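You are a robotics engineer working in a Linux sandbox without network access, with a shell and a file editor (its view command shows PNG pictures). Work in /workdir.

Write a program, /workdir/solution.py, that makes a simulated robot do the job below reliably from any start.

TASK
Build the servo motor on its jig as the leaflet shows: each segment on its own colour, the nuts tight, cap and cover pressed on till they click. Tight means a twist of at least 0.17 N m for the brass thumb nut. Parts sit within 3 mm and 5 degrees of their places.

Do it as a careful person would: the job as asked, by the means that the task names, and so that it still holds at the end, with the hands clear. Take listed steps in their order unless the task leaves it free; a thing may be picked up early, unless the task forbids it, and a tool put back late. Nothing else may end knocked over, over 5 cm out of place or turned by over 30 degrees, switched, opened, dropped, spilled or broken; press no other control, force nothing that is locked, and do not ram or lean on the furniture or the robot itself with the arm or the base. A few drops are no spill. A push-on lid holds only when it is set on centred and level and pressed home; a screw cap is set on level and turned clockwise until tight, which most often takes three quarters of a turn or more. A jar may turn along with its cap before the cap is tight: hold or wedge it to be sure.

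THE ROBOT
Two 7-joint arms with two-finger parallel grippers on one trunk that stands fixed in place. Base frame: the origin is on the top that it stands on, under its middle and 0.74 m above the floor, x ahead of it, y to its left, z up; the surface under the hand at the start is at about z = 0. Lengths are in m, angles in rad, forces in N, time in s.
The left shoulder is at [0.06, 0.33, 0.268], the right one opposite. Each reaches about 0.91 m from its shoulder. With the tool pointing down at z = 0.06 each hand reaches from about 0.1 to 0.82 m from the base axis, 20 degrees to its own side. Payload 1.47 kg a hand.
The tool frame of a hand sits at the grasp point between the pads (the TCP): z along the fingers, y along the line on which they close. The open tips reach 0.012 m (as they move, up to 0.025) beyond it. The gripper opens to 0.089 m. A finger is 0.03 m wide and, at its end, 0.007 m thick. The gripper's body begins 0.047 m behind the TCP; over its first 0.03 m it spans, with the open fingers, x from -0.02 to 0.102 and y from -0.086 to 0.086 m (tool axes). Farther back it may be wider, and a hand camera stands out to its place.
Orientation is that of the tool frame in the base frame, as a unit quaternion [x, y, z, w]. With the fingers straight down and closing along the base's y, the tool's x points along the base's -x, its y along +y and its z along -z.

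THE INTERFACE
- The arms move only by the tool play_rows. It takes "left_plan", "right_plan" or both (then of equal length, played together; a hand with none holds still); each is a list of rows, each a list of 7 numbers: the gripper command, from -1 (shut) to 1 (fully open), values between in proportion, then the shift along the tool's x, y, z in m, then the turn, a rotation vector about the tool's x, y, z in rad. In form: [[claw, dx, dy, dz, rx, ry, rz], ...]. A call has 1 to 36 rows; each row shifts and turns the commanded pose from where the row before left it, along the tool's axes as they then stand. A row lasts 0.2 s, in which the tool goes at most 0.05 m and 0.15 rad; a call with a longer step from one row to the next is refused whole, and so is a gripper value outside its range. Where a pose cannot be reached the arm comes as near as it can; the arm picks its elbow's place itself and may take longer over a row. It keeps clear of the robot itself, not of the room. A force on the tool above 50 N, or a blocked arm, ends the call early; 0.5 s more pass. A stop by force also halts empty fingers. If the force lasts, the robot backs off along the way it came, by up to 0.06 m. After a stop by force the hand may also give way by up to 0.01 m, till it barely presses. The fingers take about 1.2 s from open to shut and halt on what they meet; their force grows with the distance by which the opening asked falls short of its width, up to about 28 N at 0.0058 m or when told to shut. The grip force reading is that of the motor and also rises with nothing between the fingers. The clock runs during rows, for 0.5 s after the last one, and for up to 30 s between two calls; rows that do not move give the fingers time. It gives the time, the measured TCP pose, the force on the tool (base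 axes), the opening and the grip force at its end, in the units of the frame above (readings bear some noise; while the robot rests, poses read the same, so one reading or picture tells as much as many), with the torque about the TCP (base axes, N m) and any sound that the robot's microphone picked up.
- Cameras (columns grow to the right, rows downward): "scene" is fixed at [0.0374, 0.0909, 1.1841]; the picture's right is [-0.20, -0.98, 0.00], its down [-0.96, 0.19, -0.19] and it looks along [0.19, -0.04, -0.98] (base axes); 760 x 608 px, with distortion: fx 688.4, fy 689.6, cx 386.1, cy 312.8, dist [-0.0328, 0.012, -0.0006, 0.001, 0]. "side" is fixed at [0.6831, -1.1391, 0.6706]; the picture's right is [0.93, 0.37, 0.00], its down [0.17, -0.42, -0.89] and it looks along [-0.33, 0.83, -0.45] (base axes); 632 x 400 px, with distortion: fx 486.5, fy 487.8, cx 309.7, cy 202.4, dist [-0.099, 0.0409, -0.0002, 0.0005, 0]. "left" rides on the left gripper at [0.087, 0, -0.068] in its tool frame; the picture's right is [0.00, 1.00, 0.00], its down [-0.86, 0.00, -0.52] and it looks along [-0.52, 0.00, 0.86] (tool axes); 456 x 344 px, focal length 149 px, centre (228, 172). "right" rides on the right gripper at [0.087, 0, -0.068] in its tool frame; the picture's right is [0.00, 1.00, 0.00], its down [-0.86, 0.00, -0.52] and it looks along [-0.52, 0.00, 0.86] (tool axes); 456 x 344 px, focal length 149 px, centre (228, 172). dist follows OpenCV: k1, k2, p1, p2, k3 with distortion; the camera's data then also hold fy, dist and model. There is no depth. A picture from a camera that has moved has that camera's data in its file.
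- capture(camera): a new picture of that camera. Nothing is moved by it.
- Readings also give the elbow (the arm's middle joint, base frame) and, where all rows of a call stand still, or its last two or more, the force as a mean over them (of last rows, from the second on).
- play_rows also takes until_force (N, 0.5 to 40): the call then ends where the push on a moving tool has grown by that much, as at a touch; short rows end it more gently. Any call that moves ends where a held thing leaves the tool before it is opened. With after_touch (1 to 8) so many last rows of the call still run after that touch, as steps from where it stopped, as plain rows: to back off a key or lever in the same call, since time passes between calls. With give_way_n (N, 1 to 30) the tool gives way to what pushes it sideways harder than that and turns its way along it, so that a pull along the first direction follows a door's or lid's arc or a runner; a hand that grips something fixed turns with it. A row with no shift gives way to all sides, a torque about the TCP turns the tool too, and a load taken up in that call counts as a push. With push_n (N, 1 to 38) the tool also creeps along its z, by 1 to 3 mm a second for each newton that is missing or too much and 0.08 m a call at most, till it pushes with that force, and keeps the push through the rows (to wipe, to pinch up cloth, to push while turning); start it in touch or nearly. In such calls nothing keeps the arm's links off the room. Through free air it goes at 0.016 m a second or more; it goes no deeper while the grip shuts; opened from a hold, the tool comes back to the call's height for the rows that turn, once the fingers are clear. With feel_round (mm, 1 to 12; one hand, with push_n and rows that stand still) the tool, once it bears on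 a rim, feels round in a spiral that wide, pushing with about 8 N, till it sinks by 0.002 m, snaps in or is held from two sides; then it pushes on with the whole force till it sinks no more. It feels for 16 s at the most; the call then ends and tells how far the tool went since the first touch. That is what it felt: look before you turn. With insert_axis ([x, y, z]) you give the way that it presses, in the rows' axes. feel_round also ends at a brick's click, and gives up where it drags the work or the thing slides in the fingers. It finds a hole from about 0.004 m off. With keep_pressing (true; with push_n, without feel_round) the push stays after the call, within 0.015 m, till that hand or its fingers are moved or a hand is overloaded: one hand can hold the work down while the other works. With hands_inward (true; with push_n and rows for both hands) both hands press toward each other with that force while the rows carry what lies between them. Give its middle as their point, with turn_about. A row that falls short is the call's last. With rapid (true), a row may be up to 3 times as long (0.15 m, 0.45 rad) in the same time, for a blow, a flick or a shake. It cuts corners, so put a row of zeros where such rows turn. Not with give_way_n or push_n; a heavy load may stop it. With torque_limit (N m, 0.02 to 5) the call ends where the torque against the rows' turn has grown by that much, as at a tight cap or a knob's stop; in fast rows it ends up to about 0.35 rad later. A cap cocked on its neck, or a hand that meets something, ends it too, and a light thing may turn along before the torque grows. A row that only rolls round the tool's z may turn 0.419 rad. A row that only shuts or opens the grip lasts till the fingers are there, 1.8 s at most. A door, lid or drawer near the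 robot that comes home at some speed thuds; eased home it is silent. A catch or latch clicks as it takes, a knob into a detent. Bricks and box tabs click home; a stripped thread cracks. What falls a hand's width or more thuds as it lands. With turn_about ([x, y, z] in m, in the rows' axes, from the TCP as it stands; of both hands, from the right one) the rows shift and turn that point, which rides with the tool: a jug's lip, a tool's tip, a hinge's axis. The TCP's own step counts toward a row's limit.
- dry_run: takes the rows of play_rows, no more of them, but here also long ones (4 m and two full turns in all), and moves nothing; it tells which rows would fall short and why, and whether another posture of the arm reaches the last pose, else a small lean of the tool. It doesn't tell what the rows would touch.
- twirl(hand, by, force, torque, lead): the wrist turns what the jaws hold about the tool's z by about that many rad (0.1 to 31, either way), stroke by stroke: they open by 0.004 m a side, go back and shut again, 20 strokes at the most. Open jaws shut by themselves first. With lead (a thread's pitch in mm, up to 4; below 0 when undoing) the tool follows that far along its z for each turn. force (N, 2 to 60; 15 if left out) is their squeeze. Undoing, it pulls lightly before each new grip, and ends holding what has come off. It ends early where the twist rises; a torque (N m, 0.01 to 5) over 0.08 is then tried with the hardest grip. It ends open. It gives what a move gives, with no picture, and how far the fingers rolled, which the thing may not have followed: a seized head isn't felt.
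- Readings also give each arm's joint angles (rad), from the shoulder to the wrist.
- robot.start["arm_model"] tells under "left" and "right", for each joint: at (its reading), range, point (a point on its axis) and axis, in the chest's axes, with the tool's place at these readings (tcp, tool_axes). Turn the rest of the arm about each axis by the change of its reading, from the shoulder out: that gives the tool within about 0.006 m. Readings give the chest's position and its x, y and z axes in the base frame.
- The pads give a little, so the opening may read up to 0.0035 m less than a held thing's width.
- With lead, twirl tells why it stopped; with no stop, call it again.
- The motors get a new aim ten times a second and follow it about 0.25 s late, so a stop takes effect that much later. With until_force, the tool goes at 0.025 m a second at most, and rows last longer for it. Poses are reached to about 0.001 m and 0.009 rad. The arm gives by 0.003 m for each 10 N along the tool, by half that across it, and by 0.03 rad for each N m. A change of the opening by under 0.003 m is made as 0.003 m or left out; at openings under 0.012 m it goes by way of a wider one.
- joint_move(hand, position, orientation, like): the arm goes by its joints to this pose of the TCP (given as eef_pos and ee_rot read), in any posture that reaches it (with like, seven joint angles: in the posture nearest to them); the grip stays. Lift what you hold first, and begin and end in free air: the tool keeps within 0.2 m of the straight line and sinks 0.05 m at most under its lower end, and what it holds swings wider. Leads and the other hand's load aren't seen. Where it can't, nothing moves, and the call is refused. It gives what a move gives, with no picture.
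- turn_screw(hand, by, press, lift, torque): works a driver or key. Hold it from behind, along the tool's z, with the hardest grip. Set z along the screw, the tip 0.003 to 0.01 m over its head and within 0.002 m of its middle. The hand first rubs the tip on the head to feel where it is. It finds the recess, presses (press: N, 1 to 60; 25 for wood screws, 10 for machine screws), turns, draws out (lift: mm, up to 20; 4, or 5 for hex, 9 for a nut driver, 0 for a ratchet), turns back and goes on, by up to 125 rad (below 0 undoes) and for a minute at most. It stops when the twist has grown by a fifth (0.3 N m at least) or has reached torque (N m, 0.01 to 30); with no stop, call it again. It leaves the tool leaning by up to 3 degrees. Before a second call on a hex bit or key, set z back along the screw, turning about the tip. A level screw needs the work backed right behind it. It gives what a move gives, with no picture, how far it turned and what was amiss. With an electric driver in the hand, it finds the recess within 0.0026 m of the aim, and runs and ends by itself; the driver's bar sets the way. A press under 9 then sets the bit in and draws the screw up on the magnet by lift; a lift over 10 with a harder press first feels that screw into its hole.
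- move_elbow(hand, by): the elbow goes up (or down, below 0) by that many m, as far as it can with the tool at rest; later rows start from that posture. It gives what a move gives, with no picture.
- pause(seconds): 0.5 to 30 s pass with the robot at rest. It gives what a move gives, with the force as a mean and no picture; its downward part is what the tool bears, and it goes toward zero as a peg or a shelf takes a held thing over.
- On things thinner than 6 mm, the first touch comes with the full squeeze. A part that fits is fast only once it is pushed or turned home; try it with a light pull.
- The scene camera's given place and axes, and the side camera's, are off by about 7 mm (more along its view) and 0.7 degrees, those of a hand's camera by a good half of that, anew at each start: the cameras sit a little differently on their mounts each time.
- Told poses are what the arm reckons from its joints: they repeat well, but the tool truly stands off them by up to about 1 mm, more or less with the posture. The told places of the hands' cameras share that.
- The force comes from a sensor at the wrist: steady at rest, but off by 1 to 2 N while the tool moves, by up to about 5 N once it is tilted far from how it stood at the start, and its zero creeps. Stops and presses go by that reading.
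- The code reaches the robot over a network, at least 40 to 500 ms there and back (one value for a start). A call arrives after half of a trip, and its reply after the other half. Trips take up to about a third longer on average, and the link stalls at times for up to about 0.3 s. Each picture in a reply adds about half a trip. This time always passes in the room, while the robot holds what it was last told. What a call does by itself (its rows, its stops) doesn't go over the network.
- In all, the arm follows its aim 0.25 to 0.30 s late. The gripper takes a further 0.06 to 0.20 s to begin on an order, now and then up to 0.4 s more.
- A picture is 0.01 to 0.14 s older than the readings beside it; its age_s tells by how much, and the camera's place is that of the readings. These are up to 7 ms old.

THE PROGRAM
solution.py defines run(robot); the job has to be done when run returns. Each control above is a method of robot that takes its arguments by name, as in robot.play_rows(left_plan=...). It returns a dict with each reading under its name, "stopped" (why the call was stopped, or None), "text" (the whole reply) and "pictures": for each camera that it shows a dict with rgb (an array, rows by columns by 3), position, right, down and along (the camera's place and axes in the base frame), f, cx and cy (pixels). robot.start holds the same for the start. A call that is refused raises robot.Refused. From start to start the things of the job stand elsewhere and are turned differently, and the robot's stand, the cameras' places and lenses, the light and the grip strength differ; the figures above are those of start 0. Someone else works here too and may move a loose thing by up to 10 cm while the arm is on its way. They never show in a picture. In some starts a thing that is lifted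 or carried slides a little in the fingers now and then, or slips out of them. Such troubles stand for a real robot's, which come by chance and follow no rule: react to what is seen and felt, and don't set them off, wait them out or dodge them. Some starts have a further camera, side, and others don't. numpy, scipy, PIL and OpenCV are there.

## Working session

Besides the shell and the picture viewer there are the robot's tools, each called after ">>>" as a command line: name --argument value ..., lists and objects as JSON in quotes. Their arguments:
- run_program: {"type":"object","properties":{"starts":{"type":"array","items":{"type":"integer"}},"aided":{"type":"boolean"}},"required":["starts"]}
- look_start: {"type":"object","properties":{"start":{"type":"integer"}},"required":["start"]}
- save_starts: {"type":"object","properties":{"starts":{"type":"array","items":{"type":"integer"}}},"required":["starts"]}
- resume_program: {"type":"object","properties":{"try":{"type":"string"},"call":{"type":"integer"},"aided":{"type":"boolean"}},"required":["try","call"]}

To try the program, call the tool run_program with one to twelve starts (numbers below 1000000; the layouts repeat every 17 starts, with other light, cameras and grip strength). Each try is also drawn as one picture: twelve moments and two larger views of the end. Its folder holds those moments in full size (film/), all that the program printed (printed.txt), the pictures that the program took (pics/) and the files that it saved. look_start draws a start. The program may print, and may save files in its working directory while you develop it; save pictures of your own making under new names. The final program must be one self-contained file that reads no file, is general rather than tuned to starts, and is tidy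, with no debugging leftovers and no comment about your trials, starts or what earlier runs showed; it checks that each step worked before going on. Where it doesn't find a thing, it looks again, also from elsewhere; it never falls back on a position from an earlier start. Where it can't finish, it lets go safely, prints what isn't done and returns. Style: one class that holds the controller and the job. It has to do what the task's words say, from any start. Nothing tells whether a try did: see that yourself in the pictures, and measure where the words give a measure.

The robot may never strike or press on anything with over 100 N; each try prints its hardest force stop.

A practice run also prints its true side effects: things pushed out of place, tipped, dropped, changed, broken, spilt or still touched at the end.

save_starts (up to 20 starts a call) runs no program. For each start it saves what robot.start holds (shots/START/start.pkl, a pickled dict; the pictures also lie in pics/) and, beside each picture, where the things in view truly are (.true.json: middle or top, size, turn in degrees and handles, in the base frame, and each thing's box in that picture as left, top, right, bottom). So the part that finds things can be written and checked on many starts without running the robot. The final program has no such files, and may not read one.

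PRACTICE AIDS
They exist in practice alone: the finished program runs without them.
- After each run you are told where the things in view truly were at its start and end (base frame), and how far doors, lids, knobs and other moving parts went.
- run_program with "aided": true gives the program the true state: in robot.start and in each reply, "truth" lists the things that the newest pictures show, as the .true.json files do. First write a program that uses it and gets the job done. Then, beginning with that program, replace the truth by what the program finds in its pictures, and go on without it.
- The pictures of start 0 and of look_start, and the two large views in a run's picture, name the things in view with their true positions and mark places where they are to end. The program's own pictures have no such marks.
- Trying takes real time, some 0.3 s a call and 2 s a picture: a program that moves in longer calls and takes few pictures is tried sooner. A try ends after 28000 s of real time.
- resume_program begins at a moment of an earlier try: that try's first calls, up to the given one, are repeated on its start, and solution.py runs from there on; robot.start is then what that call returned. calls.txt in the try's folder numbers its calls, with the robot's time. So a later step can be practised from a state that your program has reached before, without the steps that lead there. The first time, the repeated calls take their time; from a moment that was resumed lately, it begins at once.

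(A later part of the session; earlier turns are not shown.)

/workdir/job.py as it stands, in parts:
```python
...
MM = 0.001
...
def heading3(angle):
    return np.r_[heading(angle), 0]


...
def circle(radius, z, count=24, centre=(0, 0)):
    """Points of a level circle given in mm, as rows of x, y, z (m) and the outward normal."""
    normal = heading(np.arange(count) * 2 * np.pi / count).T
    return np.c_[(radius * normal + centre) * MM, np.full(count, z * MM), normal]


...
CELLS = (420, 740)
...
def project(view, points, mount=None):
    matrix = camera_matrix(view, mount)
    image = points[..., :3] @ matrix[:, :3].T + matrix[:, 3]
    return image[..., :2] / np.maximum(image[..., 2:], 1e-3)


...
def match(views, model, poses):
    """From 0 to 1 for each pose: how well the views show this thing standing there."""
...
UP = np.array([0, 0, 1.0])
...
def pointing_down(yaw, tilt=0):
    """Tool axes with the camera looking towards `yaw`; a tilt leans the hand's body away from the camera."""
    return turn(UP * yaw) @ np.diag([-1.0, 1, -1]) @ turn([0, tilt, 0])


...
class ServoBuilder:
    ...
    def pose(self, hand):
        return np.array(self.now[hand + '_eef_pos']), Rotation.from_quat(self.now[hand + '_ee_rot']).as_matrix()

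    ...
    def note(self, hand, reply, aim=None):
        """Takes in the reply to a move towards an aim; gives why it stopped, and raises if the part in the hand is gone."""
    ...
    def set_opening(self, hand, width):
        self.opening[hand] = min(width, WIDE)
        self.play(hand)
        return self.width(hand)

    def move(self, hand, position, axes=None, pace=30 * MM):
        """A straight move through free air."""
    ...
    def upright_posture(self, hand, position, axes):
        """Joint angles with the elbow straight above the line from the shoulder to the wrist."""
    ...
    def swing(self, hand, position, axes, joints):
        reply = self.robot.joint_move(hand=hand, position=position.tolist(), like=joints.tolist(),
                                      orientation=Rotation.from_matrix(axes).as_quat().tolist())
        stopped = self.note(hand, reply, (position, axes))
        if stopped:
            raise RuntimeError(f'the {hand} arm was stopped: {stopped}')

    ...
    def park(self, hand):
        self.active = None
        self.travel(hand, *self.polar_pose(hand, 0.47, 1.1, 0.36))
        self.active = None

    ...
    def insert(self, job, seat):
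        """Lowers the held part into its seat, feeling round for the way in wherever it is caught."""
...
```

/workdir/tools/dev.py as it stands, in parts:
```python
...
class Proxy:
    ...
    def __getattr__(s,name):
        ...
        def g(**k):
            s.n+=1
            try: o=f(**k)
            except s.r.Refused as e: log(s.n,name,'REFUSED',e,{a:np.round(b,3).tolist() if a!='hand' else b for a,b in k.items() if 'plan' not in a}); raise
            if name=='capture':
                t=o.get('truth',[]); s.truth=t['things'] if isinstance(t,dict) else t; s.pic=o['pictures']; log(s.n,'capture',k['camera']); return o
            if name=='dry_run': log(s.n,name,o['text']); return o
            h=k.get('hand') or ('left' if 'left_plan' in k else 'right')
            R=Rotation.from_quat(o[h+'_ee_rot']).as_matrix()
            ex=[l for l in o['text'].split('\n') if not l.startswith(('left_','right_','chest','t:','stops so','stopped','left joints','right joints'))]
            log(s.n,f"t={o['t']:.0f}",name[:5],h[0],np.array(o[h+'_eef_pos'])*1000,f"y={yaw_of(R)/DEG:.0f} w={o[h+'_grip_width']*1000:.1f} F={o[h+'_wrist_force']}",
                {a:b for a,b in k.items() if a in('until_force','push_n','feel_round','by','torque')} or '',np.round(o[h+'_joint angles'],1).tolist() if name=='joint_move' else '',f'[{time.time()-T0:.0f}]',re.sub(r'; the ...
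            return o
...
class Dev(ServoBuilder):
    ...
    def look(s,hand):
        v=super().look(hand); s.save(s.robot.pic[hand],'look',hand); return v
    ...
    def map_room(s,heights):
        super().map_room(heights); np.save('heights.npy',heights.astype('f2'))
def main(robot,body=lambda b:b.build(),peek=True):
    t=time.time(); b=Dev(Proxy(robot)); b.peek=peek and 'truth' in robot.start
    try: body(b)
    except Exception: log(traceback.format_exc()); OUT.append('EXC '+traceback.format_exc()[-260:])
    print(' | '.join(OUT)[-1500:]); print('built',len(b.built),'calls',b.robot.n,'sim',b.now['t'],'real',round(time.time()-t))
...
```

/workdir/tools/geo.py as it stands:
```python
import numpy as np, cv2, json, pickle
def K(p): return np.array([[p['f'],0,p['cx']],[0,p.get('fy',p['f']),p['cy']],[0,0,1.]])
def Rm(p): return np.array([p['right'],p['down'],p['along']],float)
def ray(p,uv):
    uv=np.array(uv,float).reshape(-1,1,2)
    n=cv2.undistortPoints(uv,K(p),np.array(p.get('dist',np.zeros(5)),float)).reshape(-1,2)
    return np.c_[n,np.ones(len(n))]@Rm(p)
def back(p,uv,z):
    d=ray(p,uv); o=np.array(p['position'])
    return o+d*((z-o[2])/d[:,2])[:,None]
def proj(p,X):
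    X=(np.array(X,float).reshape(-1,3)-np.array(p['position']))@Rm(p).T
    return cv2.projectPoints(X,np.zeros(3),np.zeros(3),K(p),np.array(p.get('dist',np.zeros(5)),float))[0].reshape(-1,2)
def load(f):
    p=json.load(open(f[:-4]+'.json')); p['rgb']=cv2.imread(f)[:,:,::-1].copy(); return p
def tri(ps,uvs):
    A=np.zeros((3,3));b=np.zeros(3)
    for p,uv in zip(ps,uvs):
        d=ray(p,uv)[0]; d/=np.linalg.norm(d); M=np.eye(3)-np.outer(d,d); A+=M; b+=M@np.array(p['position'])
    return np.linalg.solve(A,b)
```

View /tmp/a.png

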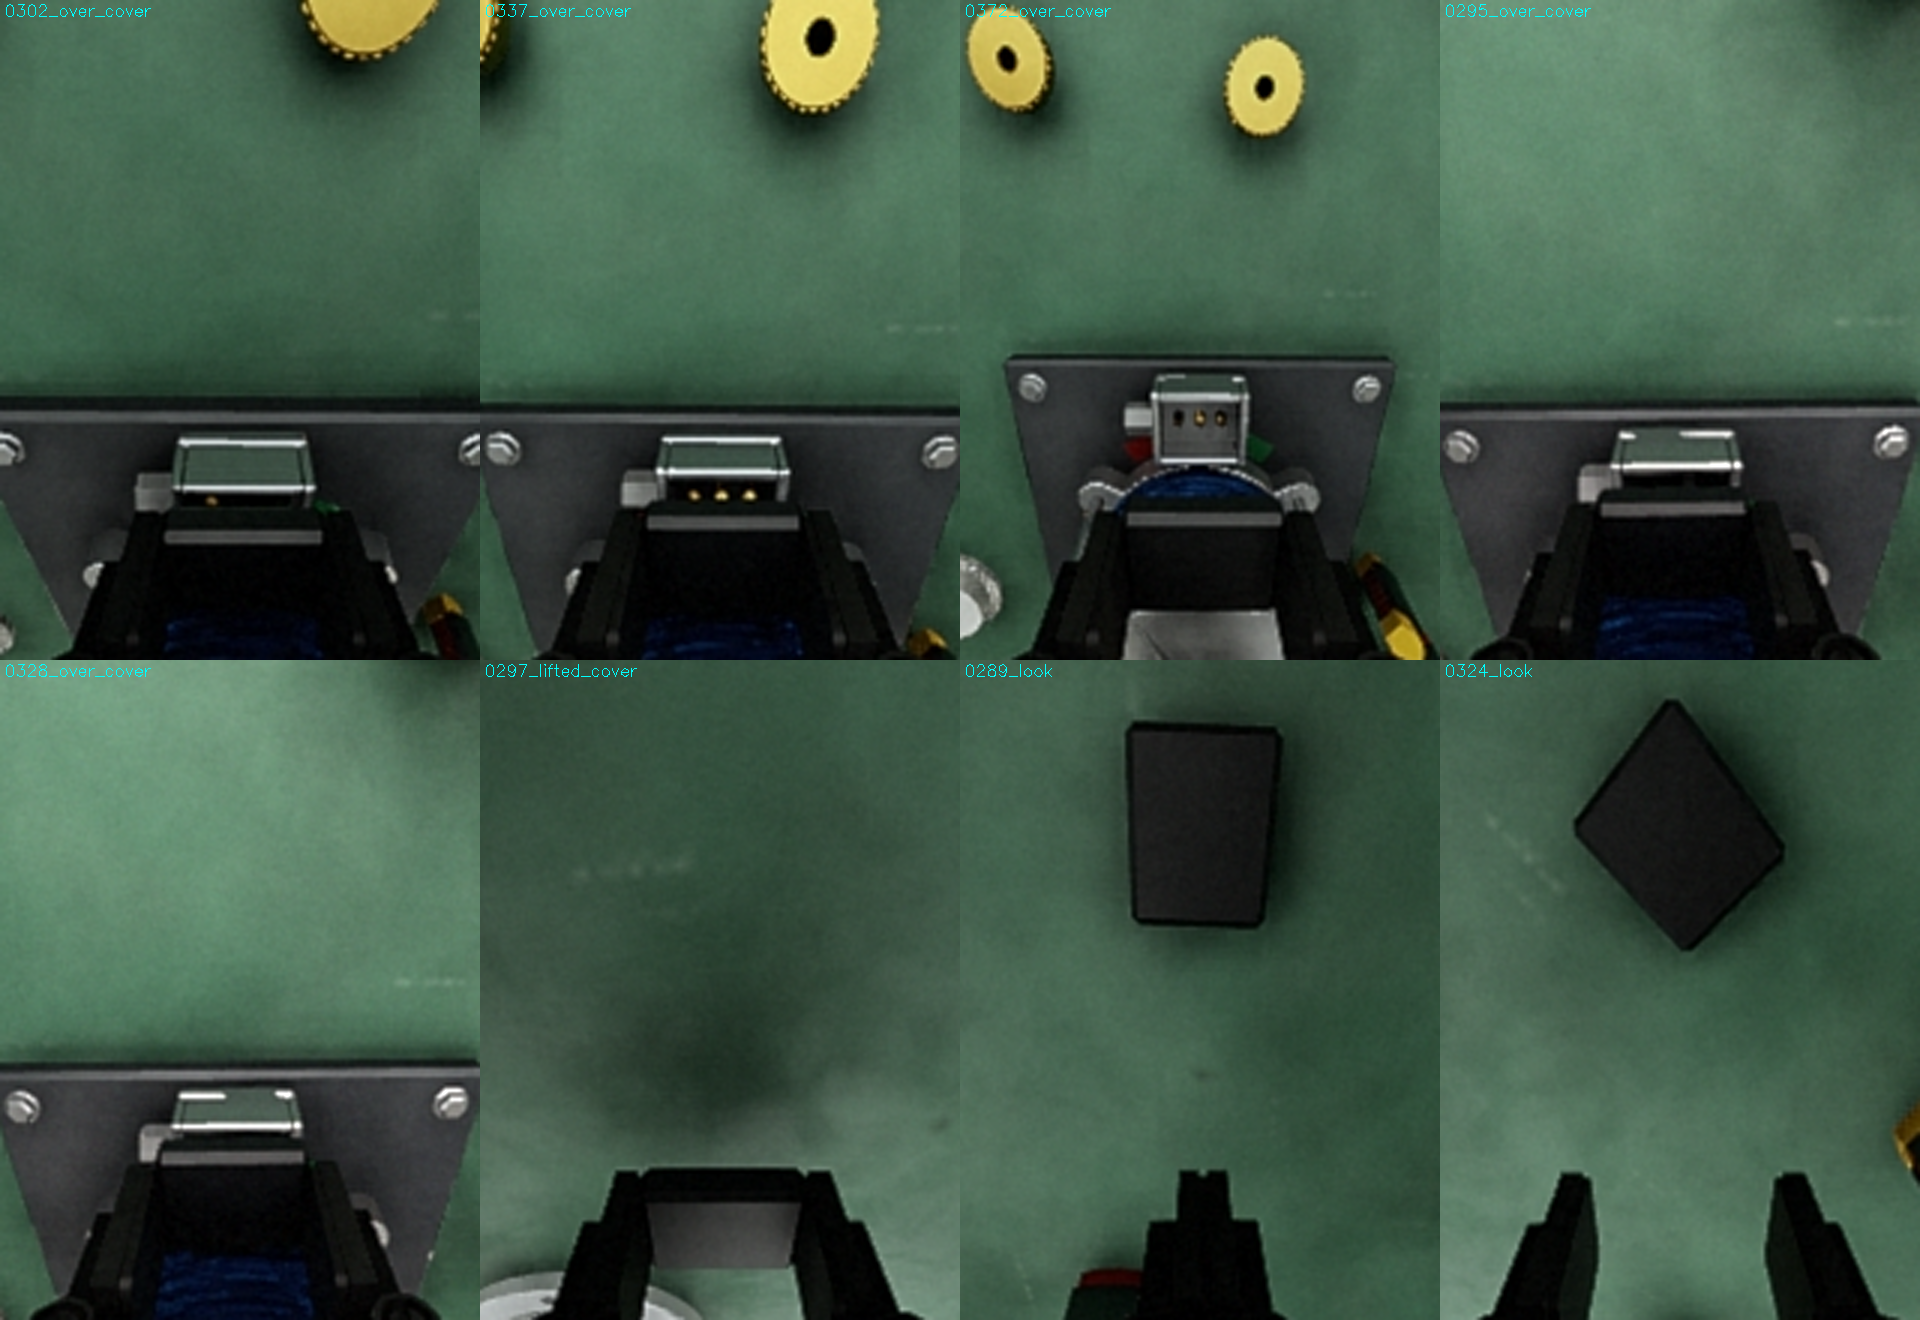

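```bash
cd /workdir && awk '$1+0>=298 && $1+0<=345' runs/035_start2/log.txt | grep -v "capture\|joint" | sed 's/the left tool went since the first touch//' | cut -c1-230; python3 - <<'E'
import re
for d in ('runs/035_start2','runs/035_start3'):
  last=0;ls=0;out=[]
  for l in open(d+'/log.txt'):
    m=re.match(r'(\d+) t=(\d+) (\w+).*\[(\d+)\]',l)
    if m: out.append((int(m[4])-last,int(m[2])-ls,m[1],'feel' in l)); last=int(m[4]); ls=int(m[2])
  print(sorted(out,reverse=True)[:25])
E
grep "STEP" runs/035_start2/log.txt | head -12; awk '$1+0>=135 && $1+0<=150' runs/035_start2/log.txt | grep -v "capture\|joint" | cut -c1-150
```

```text
298 t=542 play_ l [205.1 247.5 179.7] y=175 w=40.1 F=[-0.1, -0.6, -0.4]   [607]  head pan, tilt: [-0.168, 1.072]
300 t=546 play_ l [ 267.3 -100.8  155.1] y=0 w=40.1 F=[0.1, 0.0, -0.4]   [611]  head pan, tilt: [-0.168, 1.072]
301 t=551 play_ l [ 267.5 -100.4   68.1] y=0 w=40.1 F=[0.1, -0.3, -0.2] {'until_force': 6}  [616]  head pan, tilt: [-0.168, 1.072]
303 t=553 play_ l [ 268.  -100.5   65. ] y=0 w=40.1 F=[0.2, 0.1, 0.6] {'until_force': 4}  [618] row 5: TOUCH head pan, tilt: [-0.168, 1.072]
304 t=559 play_ l [268.8 -99.6  63.6] y=-1 w=40.1 F=[-0.3, -0.6, 0.9] {'push_n': 6, 'feel_round': 3}  [624] row 3: it sank and bears again, or is held from two sides : [0.0005, 0.0012, 0.0003] head pan, tilt: [-0.168, 1.072]
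305 t=560 play_ l [268.9 -99.8  63.6] y=-1 w=40.1 F=[-0.1, 0.1, 1.0] {'until_force': 4}  [625] row 3: TOUCH head pan, tilt: [-0.168, 1.072]
306 t=577 play_ l [269.  -99.7  63.5] y=-1 w=40.1 F=[-1.5, -1.2, 2.6] {'push_n': 6, 'feel_round': 3}  [641]  : [0.0002, 0.0004, 0.0001] head pan, tilt: [-0.168, 1.072]
307 t=579 play_ l [269.  -99.8  63.6] y=-1 w=40.1 F=[-0.9, -0.5, 1.2] {'until_force': 4}  [643] row 4: TOUCH head pan, tilt: [-0.168, 1.072]
308 t=589 play_ l [268.3 -99.7  63.6] y=-0 w=40.1 F=[0.0, -0.5, 1.3] {'push_n': 6, 'feel_round': 3}  [652] row 3: it sank and bears again, or is held from two sides : [-0.0009, 0.0004, 0.0] head pan, tilt: [-0.168, 1.072]
309 t=590 play_ l [ 268.3 -100.    63.6] y=-0 w=40.1 F=[-0.2, -0.2, 1.4] {'until_force': 4}  [653] row 3: TOUCH head pan, tilt: [-0.168, 1.072]
310 t=597 play_ l [268.8 -99.5  63.9] y=0 w=40.1 F=[-0.5, -0.1, 1.1] {'push_n': 6, 'feel_round': 3}  [659] row 3: it sank and bears again, or is held from two sides : [0.0001, 0.001, 0.0004] head pan, tilt: [-0.168, 1.072]
311 t=598 play_ l [268.7 -99.2  68.6] y=0 w=40.1 F=[-0.3, 0.0, -0.2]   [660]  head pan, tilt: [-0.168, 1.072]
312 t=600 play_ l [269.1 -99.4 160.3] y=0 w=40.1 F=[-0.2, 0.2, -0.1]   [661]  head pan, tilt: [-0.168, 1.072]
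313 t=601 play_ l [268.9 -99.  209.2] y=0 w=40.1 F=[0.0, -0.3, -0.2]   [662]  head pan, tilt: [-0.168, 1.072]
315 t=604 play_ l [303.6 235.   48.7] y=-0 w=40.1 F=[-0.2, 0.0, 0.0]   [666]  head pan, tilt: [-0.168, 1.072]
316 t=606 play_ l [304.1 234.3  34.6] y=-0 w=40.1 F=[0.0, 0.1, 0.2] {'until_force': 6}  [667]  head pan, tilt: [-0.168, 1.072]
318 t=608 play_ l [304.2 233.9  28.8] y=-0 w=40.1 F=[0.3, -0.1, -0.1] {'until_force': 3}  [670] row 7: TOUCH head pan, tilt: [-0.168, 1.072]
319 t=609 play_ l [304.2 234.   28.6] y=-0 w=45.9 F=[-0.1, 0.1, -0.3]   [671]  head pan, tilt: [-0.168, 1.072]
320 t=610 play_ l [304.1 234.2  35.1] y=-0 w=45.9 F=[-0.1, -0.1, 0.0]   [672]  head pan, tilt: [-0.168, 1.072]
321 t=611 play_ l [304.2 234.2  60.1] y=-0 w=45.9 F=[-0.3, 0.2, 0.0]   [673]  head pan, tilt: [-0.168, 1.072]
322 t=612 play_ l [307.4 232.7  69.1] y=-0 w=45.9 F=[-0.1, 0.2, 0.1]   [673]  head pan, tilt: [-0.168, 1.072]
325 t=619 play_ l [249.  171.8  69.5] y=-134 w=50.0 F=[-0.1, -0.2, -0.2]   [678]  head pan, tilt: [-0.168, 1.072]
327 t=622 play_ l [309.1 235.   62.3] y=-180 w=50.0 F=[-0.2, 0.0, 0.0]   [680]  head pan, tilt: [-0.168, 1.072]
328 t=624 play_ l [308.8 234.8  30.1] y=-180 w=50.0 F=[-0.1, -0.5, 0.1] {'until_force': 6}  [681]  head pan, tilt: [-0.168, 1.072]
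329 t=625 play_ l [308.9 234.8  30.2] y=-180 w=40.1 F=[-0.1, -0.4, 0.3]   [682]  head pan, tilt: [-0.168, 1.072]
330 t=626 play_ l [308.8 234.7  35.7] y=-180 w=40.1 F=[-0.3, -0.1, -0.3]   [683]  head pan, tilt: [-0.168, 1.072]
331 t=627 play_ l [308.4 235.1  54.7] y=-180 w=40.1 F=[-0.1, -0.5, -0.1]   [684]  head pan, tilt: [-0.168, 1.072]
333 t=630 play_ l [308.3 235.5 206.5] y=-180 w=40.1 F=[0.0, 0.0, -0.6]   [686]  head pan, tilt: [-0.168, 1.072]
335 t=634 play_ l [ 272.6 -100.   156. ] y=0 w=40.1 F=[-0.1, 0.1, -0.1]   [690]  head pan, tilt: [-0.168, 1.072]
336 t=639 play_ l [ 272.6 -100.5   76.1] y=0 w=40.1 F=[-0.2, 0.2, 0.8] {'until_force': 6}  [698] row 22: TOUCH head pan, tilt: [-0.168, 1.072]
338 t=641 play_ l [ 272.4 -100.5   76.4] y=0 w=40.1 F=[-0.5, 0.4, 1.6] {'until_force': 4}  [704] row 3: TOUCH head pan, tilt: [-0.168, 1.072]
339 t=658 play_ l [ 274.5 -101.5   75.7] y=0 w=40.1 F=[-1.4, 0.9, 5.5] {'push_n': 6, 'feel_round': 3}  [794]  : [0.0016, -0.0004, 0.0001] head pan, tilt: [-0.168, 1.072]
340 t=659 play_ l [ 274.6 -101.5   75.8] y=0 w=40.1 F=[-0.9, 0.5, 1.8] {'until_force': 4}  [803] row 4: TOUCH head pan, tilt: [-0.168, 1.072]
341 t=676 play_ l [ 273.2 -101.4   75.7] y=1 w=40.1 F=[-1.2, -0.8, 5.0] {'push_n': 6, 'feel_round': 3}  [910]  : [-0.0009, 0.0006, -0.0007] head pan, tilt: [-0.168, 1.072]
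342 t=678 play_ l [ 273.1 -100.9   75.9] y=1 w=40.1 F=[-1.0, -0.3, 2.1] {'until_force': 4}  [917] row 3: TOUCH head pan, tilt: [-0.168, 1.072]
343 t=695 play_ l [ 272.7 -100.6   75.4] y=3 w=40.1 F=[-1.8, 1.4, 6.2] {'push_n': 6, 'feel_round': 3}  [1008]  : [-0.0007, 0.0, -0.0003] head pan, tilt: [-0.168, 1.072]
344 t=696 play_ l [ 273.1 -100.4   75.7] y=3 w=40.1 F=[-1.1, 0.2, 2.2] {'until_force': 4}  [1015] row 3: TOUCH head pan, tilt: [-0.168, 1.072]
345 t=713 play_ l [ 269.2 -100.9   75.6] y=6 w=40.1 F=[0.6, -1.6, 4.5] {'push_n': 6, 'feel_round': 3}  [1096]  : [-0.0037, -0.0003, -0.0004] head pan, tilt: [-0.168, 1.072]
[(107, 17, '341', True), (106, 17, '409', True), (97, 17, '413', True), (97, 17, '411', True), (91, 17, '343', True), (90, 17, '339', True), (81, 17, '345', True), (55, 17, '380', True), (53, 10, '374', True), (52, 13, '378', True), (46, 31, '72', False), (36, 18, '415', True), (32, 17, '203', True), (31, 10, '205', True), (26, 7, '230', True), (23, 6, '376', True), (20, 10, '201', True), (16, 17, '306', True), (12, 5, '278', False), (11, 7, '258', False), (11, 3, '238', False), (10, 6, '229', False), (9, 10, '308', True), (9, 8, '122', False), (9, 2, '412', False)]
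[(119, 17, '400', True), (107, 17, '396', True), (105, 17, '402', True), (102, 17, '398', True), (102, 17, '365', True), (100, 17, '303', True), (98, 17, '301', True), (95, 18, '330', True), (93, 17, '297', True), (87, 17, '299', True), (85, 17, '363', True), (81, 17, '332', True), (54, 17, '334', True), (48, 35, '72', False), (48, 10, '367', True), (30, 17, '336', True), (26, 17, '369', True), (22, 17, '88', True), (21, 7, '202', True), (10, 6, '272', False), (10, 2, '401', False), (9, 1, '366', False), (8, 8, '119', False), (8, 6, '44', False), (8, 6, '393', False)]
## ==== STEP bearing call 71
## ==== STEP rotor call 101
## ==== STEP housing call 126
## ==== STEP bearing call 153
## ==== STEP shield call 181
## ==== STEP seal call 210
## ==== STEP spacer call 241
## ==== STEP pulley call 262
## ==== STEP cover call 282
## ==== STEP cover call 321
## ==== STEP cover call 356
## ==== STEP cover call 391
135 t=234 play_ r [ 375.3 -474.4   88.9] y=150 w=7.1 F=[-0.4, 0.2, -1.8]   [223]  head pan, tilt: [-0.168, 1.072]
136 t=235 play_ r [ 376.2 -474.6  107.4] y=150 w=7.1 F=[0.0, 0.3, -1.1]   [224]  head pan, tilt: [-0.168, 1.072]
138 t=237 play_ r [ 376.1 -474.1  274.2] y=150 w=7.1 F=[0.1, 0.4, -1.5]   [227]  head pan, tilt: [-0.168, 1.072]
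140 t=245 play_ r [ 362.8 -136.7  172.1] y=-149 w=7.1 F=[-0.4, 0.4, -1.3] {'until_force': 6}  [236]  head pan, tilt: [-0.168, 1.072]
142 t=249 play_ r [ 363.2 -137.2  139.1] y=-149 w=7.1 F=[0.4, 0.2, -1.3] {'until_force': 4}  [242]  head pan, tilt: [-0.168, 1.072]
143 t=251 play_ r [ 363.  -137.2  139.2] y=-149 w=12.9 F=[0.0, 0.3, 0.9]   [244]  head pan, tilt: [-0.168, 1.072]
144 t=252 play_ r [ 362.8 -137.3  145.4] y=-149 w=12.9 F=[0.0, 0.4, 0.8]   [244]  head pan, tilt: [-0.168, 1.072]
145 t=253 play_ r [ 362.9 -136.9  186.9] y=-149 w=12.9 F=[-0.3, 0.3, 0.5]   [245]  head pan, tilt: [-0.168, 1.072]
146 t=254 play_ r [ 362.9 -137.   186.8] y=-149 w=0.0 F=[-0.1, 0.4, 0.8]   [246]  head pan, tilt: [-0.168, 1.072]
148 t=258 play_ r [ 362.7 -136.2  158.6] y=121 w=0.0 F=[-0.2, -0.1, 0.9]   [249]  head pan, tilt: [-0.168, 1.072]
149 t=260 play_ r [ 362.9 -136.5  124.7] y=121 w=0.0 F=[0.2, 0.2, 0.9] {'until_force': 6}  [251]  head pan, tilt: [-0.168, 1.072]
150 t=262 play_ r [ 363.1 -136.7  119. ] y=121 w=0.0 F=[-0.2, 0.3, 1.2] {'until_force': 4}  [252] row 5: TOUCH head pan, tilt: [-0.168, 1.072]
```

```bash
cd /workdir && sed -i "s/'left joints','right joints'))/'left joints','right joints','head pan'))/" tools/dev.py && cat > solution.py <<'E'
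import sys; sys.path.insert(0,'/workdir/tools'); import dev
from dev import *
def body(b):
    b.map_room(np.zeros(CELLS,'f4'))
    b.move('left',np.r_[b.pose('left')[0][:2],.36]); b.move('right',np.r_[b.pose('right')[0][:2],.36])
    b.set_opening('left',.04)
    ax=pointing_down(np.pi/2,1.0)
    P=np.array([.42,-.10,.25])
    b.swing('right',P,ax,b.upright_posture('right',P,ax))
    for k,yaw in enumerate((0,np.pi/2,np.pi,-np.pi/2)):
        P=np.array([.42,.14,.20]); ax=pointing_down(yaw+.01)
        b.swing('left',P,ax,b.upright_posture('left',P,ax))
        v=b.look('right')
        im=cv2.resize(b.robot.pic['right']['rgb'][:,:,::-1],None,fx=3,fy=3,interpolation=cv2.INTER_CUBIC)
        for x in range(-100,101,20):
            for z in range(-240,21,20):
                q=P+np.array([x,0,-z])*MM; u=(project(v,q[None])[0]+.5)*3
                cv2.circle(im,tuple(int(a) for a in u),3 if x==0 or z==0 else 2,(0,0,255) if x%100==0 or z%100==0 else (0,255,255),-1)
        cv2.imwrite(f'hand{k}.png',im)
def run(robot): dev.main(robot,body)
E
```

```text
(no output)
```

>>> run_program --starts '[1]'

```text
start 1: the program ran to its end; ended at 9 s after 5 calls; force stops 0; side effects: none; picture: runs/036_start1/film.png
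truly, at the start (base frame, m): motor bearing middle [0.415, 0.511, 0.005], turned 90.0 degrees; motor bearing middle [0.149, 0.433, 0.005], turned 52.0 degrees; yellow stator segment middle [0.256, 0.605, 0.026], turned -27.0 degrees; green stator segment middle [0.319, 0.46, 0.026], turned -93.0 degrees; red stator segment middle [0.386, 0.264, 0.026], turned -166.0 degrees; yellow stator segment middle [0.258, 0.251, 0.026], turned 132.0 degrees; green stator segment middle [0.341, 0.56, 0.026], turned 105.0 degrees; red stator segment middle [0.308, 0.315, 0.026], turned -146.0 degrees; orange bus ring middle [0.583, 0.515, 0.005], turned -129.0 degrees; blue stator housing middle [0.121, -0.12, 0.034], turned -114.0 degrees; servo rotor middle [0.274, -0.052, 0.07], turned -87.0 degrees; front shield middle [0.571, -0.186, 0.014], turned -148.0 degrees; brown lip seal middle [0.247, -0.371, 0.005], turned 78.0 degrees; black shaft spacer middle [0.241, 0.089, 0.005], turned 29.0 degrees; toothed pulley middle [0.365, -0.288, 0.011], turned -151.0 degrees; brass thumb nut middle [0.433, 0.058, 0.007], turned 83.0 degrees
truly, at the end (base frame, m): motor bearing middle [0.415, 0.511, 0.005], turned 90.0 degrees; motor bearing middle [0.149, 0.433, 0.005], turned 52.0 degrees; yellow stator segment middle [0.256, 0.605, 0.026], turned -27.0 degrees; green stator segment middle [0.319, 0.46, 0.026], turned -93.0 degrees; red stator segment middle [0.386, 0.264, 0.026], turned -166.0 degrees; yellow stator segment middle [0.258, 0.251, 0.026], turned 132.0 degrees; green stator segment middle [0.341, 0.56, 0.026], turned 105.0 degrees; red stator segment middle [0.308, 0.315, 0.026], turned -146.0 degrees; orange bus ring middle [0.583, 0.515, 0.005], turned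 -129.0 degrees; blue stator housing middle [0.121, -0.12, 0.034], turned -114.0 degrees; servo rotor middle [0.274, -0.052, 0.07], turned -87.0 degrees; front shield middle [0.571, -0.186, 0.014], turned -148.0 degrees; brown lip seal middle [0.247, -0.371, 0.005], turned 78.0 degrees; black shaft spacer middle [0.241, 0.089, 0.005], turned 29.0 degrees; toothed pulley middle [0.365, -0.288, 0.011], turned -151.0 degrees; brass thumb nut middle [0.433, 0.058, 0.007], turned 83.0 degrees
EXC k)
           ~^^^^^
           ~~~~~~~~~~~~^^
Refused: it found no way there; nothing moved

built 0 calls 5 sim 9.4 real 4
```

```bash
cd /workdir && cat runs/036_start1/log.txt | head -6 | cut -c1-200; python3 - <<'E'
s=open('solution.py').read()
s=s.replace("    ax=pointing_down(np.pi/2,1.0)\n","    b.park('left'); b.active=None\n    ax=pointing_down(np.pi/2,1.0)\n")
s=s.replace("P=np.array([.42,-.10,.25])","P=np.array([.45,-.04,.22])").replace("P=np.array([.42,.14,.20])","P=np.array([.45,.20,.20])")
s=s.replace("        b.swing('left',P,ax,b.upright_posture('left',P,ax))\n","        try: b.swing('left',P,ax,b.upright_posture('left',P,ax))\n        except b.robot.Refused: say('refused',k); continue\n")
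s=s.replace("    b.swing('right',P,ax,b.upright_posture('right',P,ax))\n","    b.note('right',b.robot.joint_move(hand='right',position=P.tolist(),orientation=Rotation.from_matrix(ax).as_quat().tolist()))\n")
open('solution.py','w').write(s)
E
```

```text
1 t=1 play_ l [379.3 516.  360.1] y=-0 w=88.9 F=[-0.4, 0.3, 0.0]   [1] 
2 t=2 play_ r [390.6  22.3 360.6] y=0 w=88.9 F=[-0.3, -0.1, 0.0]   [1] 
3 t=3 play_ l [379.3 515.9 359.8] y=-0 w=39.5 F=[-0.2, 0.3, -0.1]   [1] 
4 t=9 joint r [ 420.4 -100.1  249.8] y=90 w=88.9 F=[-0.2, 0.3, 0.1]  [1.0, 0.4, -0.1, 1.6, -0.6, 1.9, 2.5] [4] 
5 joint_move REFUSED it found no way there; nothing moved {'hand': 'left', 'position': [0.42, 0.14, 0.2], 'like': [0.485, -0.175, 0.0, 2.314, -0.0, 1.003, -2.646], 'orientation': [-0.005, 1.0, 0.0, 0.
Traceback (most recent call last):
```

>>> run_program --starts '[1]'

```text
start 1: the program ran to its end; ended at 13 s after 9 calls; force stops 0; side effects: none; picture: runs/037_start1/film.png
truly, at the start (base frame, m): motor bearing middle [0.415, 0.511, 0.005], turned 90.0 degrees; motor bearing middle [0.149, 0.433, 0.005], turned 52.0 degrees; yellow stator segment middle [0.256, 0.605, 0.026], turned -27.0 degrees; green stator segment middle [0.319, 0.46, 0.026], turned -93.0 degrees; red stator segment middle [0.386, 0.264, 0.026], turned -166.0 degrees; yellow stator segment middle [0.258, 0.251, 0.026], turned 132.0 degrees; green stator segment middle [0.341, 0.56, 0.026], turned 105.0 degrees; red stator segment middle [0.308, 0.315, 0.026], turned -146.0 degrees; orange bus ring middle [0.583, 0.515, 0.005], turned -129.0 degrees; blue stator housing middle [0.121, -0.12, 0.034], turned -114.0 degrees; servo rotor middle [0.274, -0.052, 0.07], turned -87.0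 degrees; front shield middle [0.571, -0.186, 0.014], turned -148.0 degrees; brown lip seal middle [0.247, -0.371, 0.005], turned 78.0 degrees; black shaft spacer middle [0.241, 0.089, 0.005], turned 29.0 degrees; toothed pulley middle [0.365, -0.288, 0.011], turned -151.0 degrees; brass thumb nut middle [0.433, 0.058, 0.007], turned 83.0 degrees
truly, at the end (base frame, m): motor bearing middle [0.415, 0.511, 0.005], turned 90.0 degrees; motor bearing middle [0.149, 0.433, 0.005], turned 52.0 degrees; yellow stator segment middle [0.256, 0.605, 0.026], turned -27.0 degrees; green stator segment middle [0.319, 0.46, 0.026], turned -93.0 degrees; red stator segment middle [0.386, 0.264, 0.026], turned -166.0 degrees; yellow stator segment middle [0.258, 0.251, 0.026], turned 132.0 degrees; green stator segment middle [0.341, 0.56, 0.026], turned 105.0 degrees; red stator segment middle [0.308, 0.315, 0.026], turned -146.0 degrees; orange bus ring middle [0.583, 0.515, 0.005], turned -129.0 degrees; blue stator housing middle [0.121, -0.12, 0.034], turned -114.0 degrees; servo rotor middle [0.274, -0.052, 0.07], turned -87.0 degrees; front shield middle [0.571, -0.186, 0.014], turned -148.0 degrees; brown lip seal middle [0.247, -0.371, 0.005], turned 78.0 degrees; black shaft spacer middle [0.241, 0.089, 0.005], turned 29.0 degrees; toothed pulley middle [0.365, -0.288, 0.011], turned -151.0 degrees; brass thumb nut middle [0.433, 0.058, 0.007], turned 83.0 degrees
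refused 0 | refused 1 | refused 2 | refused 3
built 0 calls 9 sim 12.8 real 6
```

```bash
cd /workdir && cat > solution.py <<'E'
import sys; sys.path.insert(0,'/workdir/tools'); import dev
from dev import *
import geo
def body(b):
    b.map_room(np.zeros(CELLS,'f4'))
    b.move('left',np.r_[b.pose('left')[0][:2],.36]); b.move('right',np.r_[b.pose('right')[0][:2],.36])
    b.set_opening('right',.04)
    ims=[]
    for k,yaw in enumerate((0,np.pi/2,np.pi)):
        P=np.array([.50,-.70,.34]); ax=pointing_down(yaw+.38)
        b.swing('right',P,ax,b.upright_posture('right',P,ax))
        p=b.robot.capture(camera='side')['pictures']['side']
        im=cv2.resize(p['rgb'][:,:,::-1],None,fx=3,fy=3,interpolation=cv2.INTER_CUBIC)
        for x in range(-100,101,20):
            for z in range(-240,21,20):
                q=P+(x*heading3(.38)-z*UP)*MM; u=(geo.proj(p,q)[0]+.5)*3
                cv2.circle(im,tuple(int(a) for a in u),3 if x==0 or z==0 else 2,(0,0,255) if x%100==0 or z%100==0 else (0,255,255),-1)
        u=(geo.proj(p,P)[0]*3).astype(int); ims.append(im[:u[1]+120,u[0]-330:u[0]+330])
    cv2.imwrite('hand.png',np.hstack([i[:len(ims[0])] for i in ims]))
def run(robot): dev.main(robot,body)
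E
```

```text
(no output)
```

>>> run_program --starts '[0]'

```text
start 0: the program ran to its end; ended at 15 s after 9 calls; force stops 0; side effects: none; picture: runs/038_start0/film.png
truly, at the start (base frame, m): motor bearing middle [0.169, 0.106, 0.005], turned 122.0 degrees; motor bearing middle [0.465, 0.078, 0.005], turned -80.0 degrees; yellow stator segment middle [0.329, 0.353, 0.026], turned 98.0 degrees; green stator segment middle [0.44, -0.007, 0.026], turned -22.0 degrees; red stator segment middle [0.354, 0.257, 0.026], turned 170.0 degrees; yellow stator segment middle [0.247, 0.526, 0.026], turned -173.0 degrees; green stator segment middle [0.209, 0.354, 0.026], turned 116.0 degrees; red stator segment middle [0.291, 0.172, 0.026], turned -33.0 degrees; orange bus ring middle [0.452, 0.333, 0.005], turned 64.0 degrees; blue stator housing middle [0.151, -0.071, 0.034], turned -170.0 degrees; servo rotor middle [0.079, -0.17, 0.07], turned -94.0 degrees; front shield middle [0.426, -0.364, 0.014], turned 91.0 degrees; brown lip seal middle [0.292, -0.245, 0.005], turned -33.0 degrees; black shaft spacer middle [0.548, -0.343, 0.005], turned 97.0 degrees; toothed pulley middle [0.143, -0.433, 0.011], turned 170.0 degrees; brass thumb nut middle [0.248, -0.102, 0.007], turned -54.0 degrees
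truly, at the end (base frame, m): motor bearing middle [0.169, 0.106, 0.005], turned 122.0 degrees; motor bearing middle [0.465, 0.078, 0.005], turned -80.0 degrees; yellow stator segment middle [0.329, 0.353, 0.026], turned 98.0 degrees; green stator segment middle [0.44, -0.007, 0.026], turned -22.0 degrees; red stator segment middle [0.354, 0.257, 0.026], turned 170.0 degrees; yellow stator segment middle [0.247, 0.526, 0.026], turned -173.0 degrees; green stator segment middle [0.209, 0.354, 0.026], turned 116.0 degrees; red stator segment middle [0.291, 0.172, 0.026], turned -33.0 degrees; orange bus ring middle [0.452, 0.333, 0.005], turned 64.0 degrees; blue stator housing middle [0.151, -0.071, 0.034], turned -170.0 degrees; servo rotor middle [0.079, -0.17, 0.07], turned -94.0 degrees; front shield middle [0.426, -0.364, 0.014], turned 91.0 degrees; brown lip seal middle [0.292, -0.245, 0.005], turned -33.0 degrees; black shaft spacer middle [0.548, -0.343, 0.005], turned 97.0 degrees; toothed pulley middle [0.143, -0.433, 0.011], turned 170.0 degrees; brass thumb nut middle [0.248, -0.102, 0.007], turned -54.0 degrees

built 0 calls 9 sim 14.5 real 8
```

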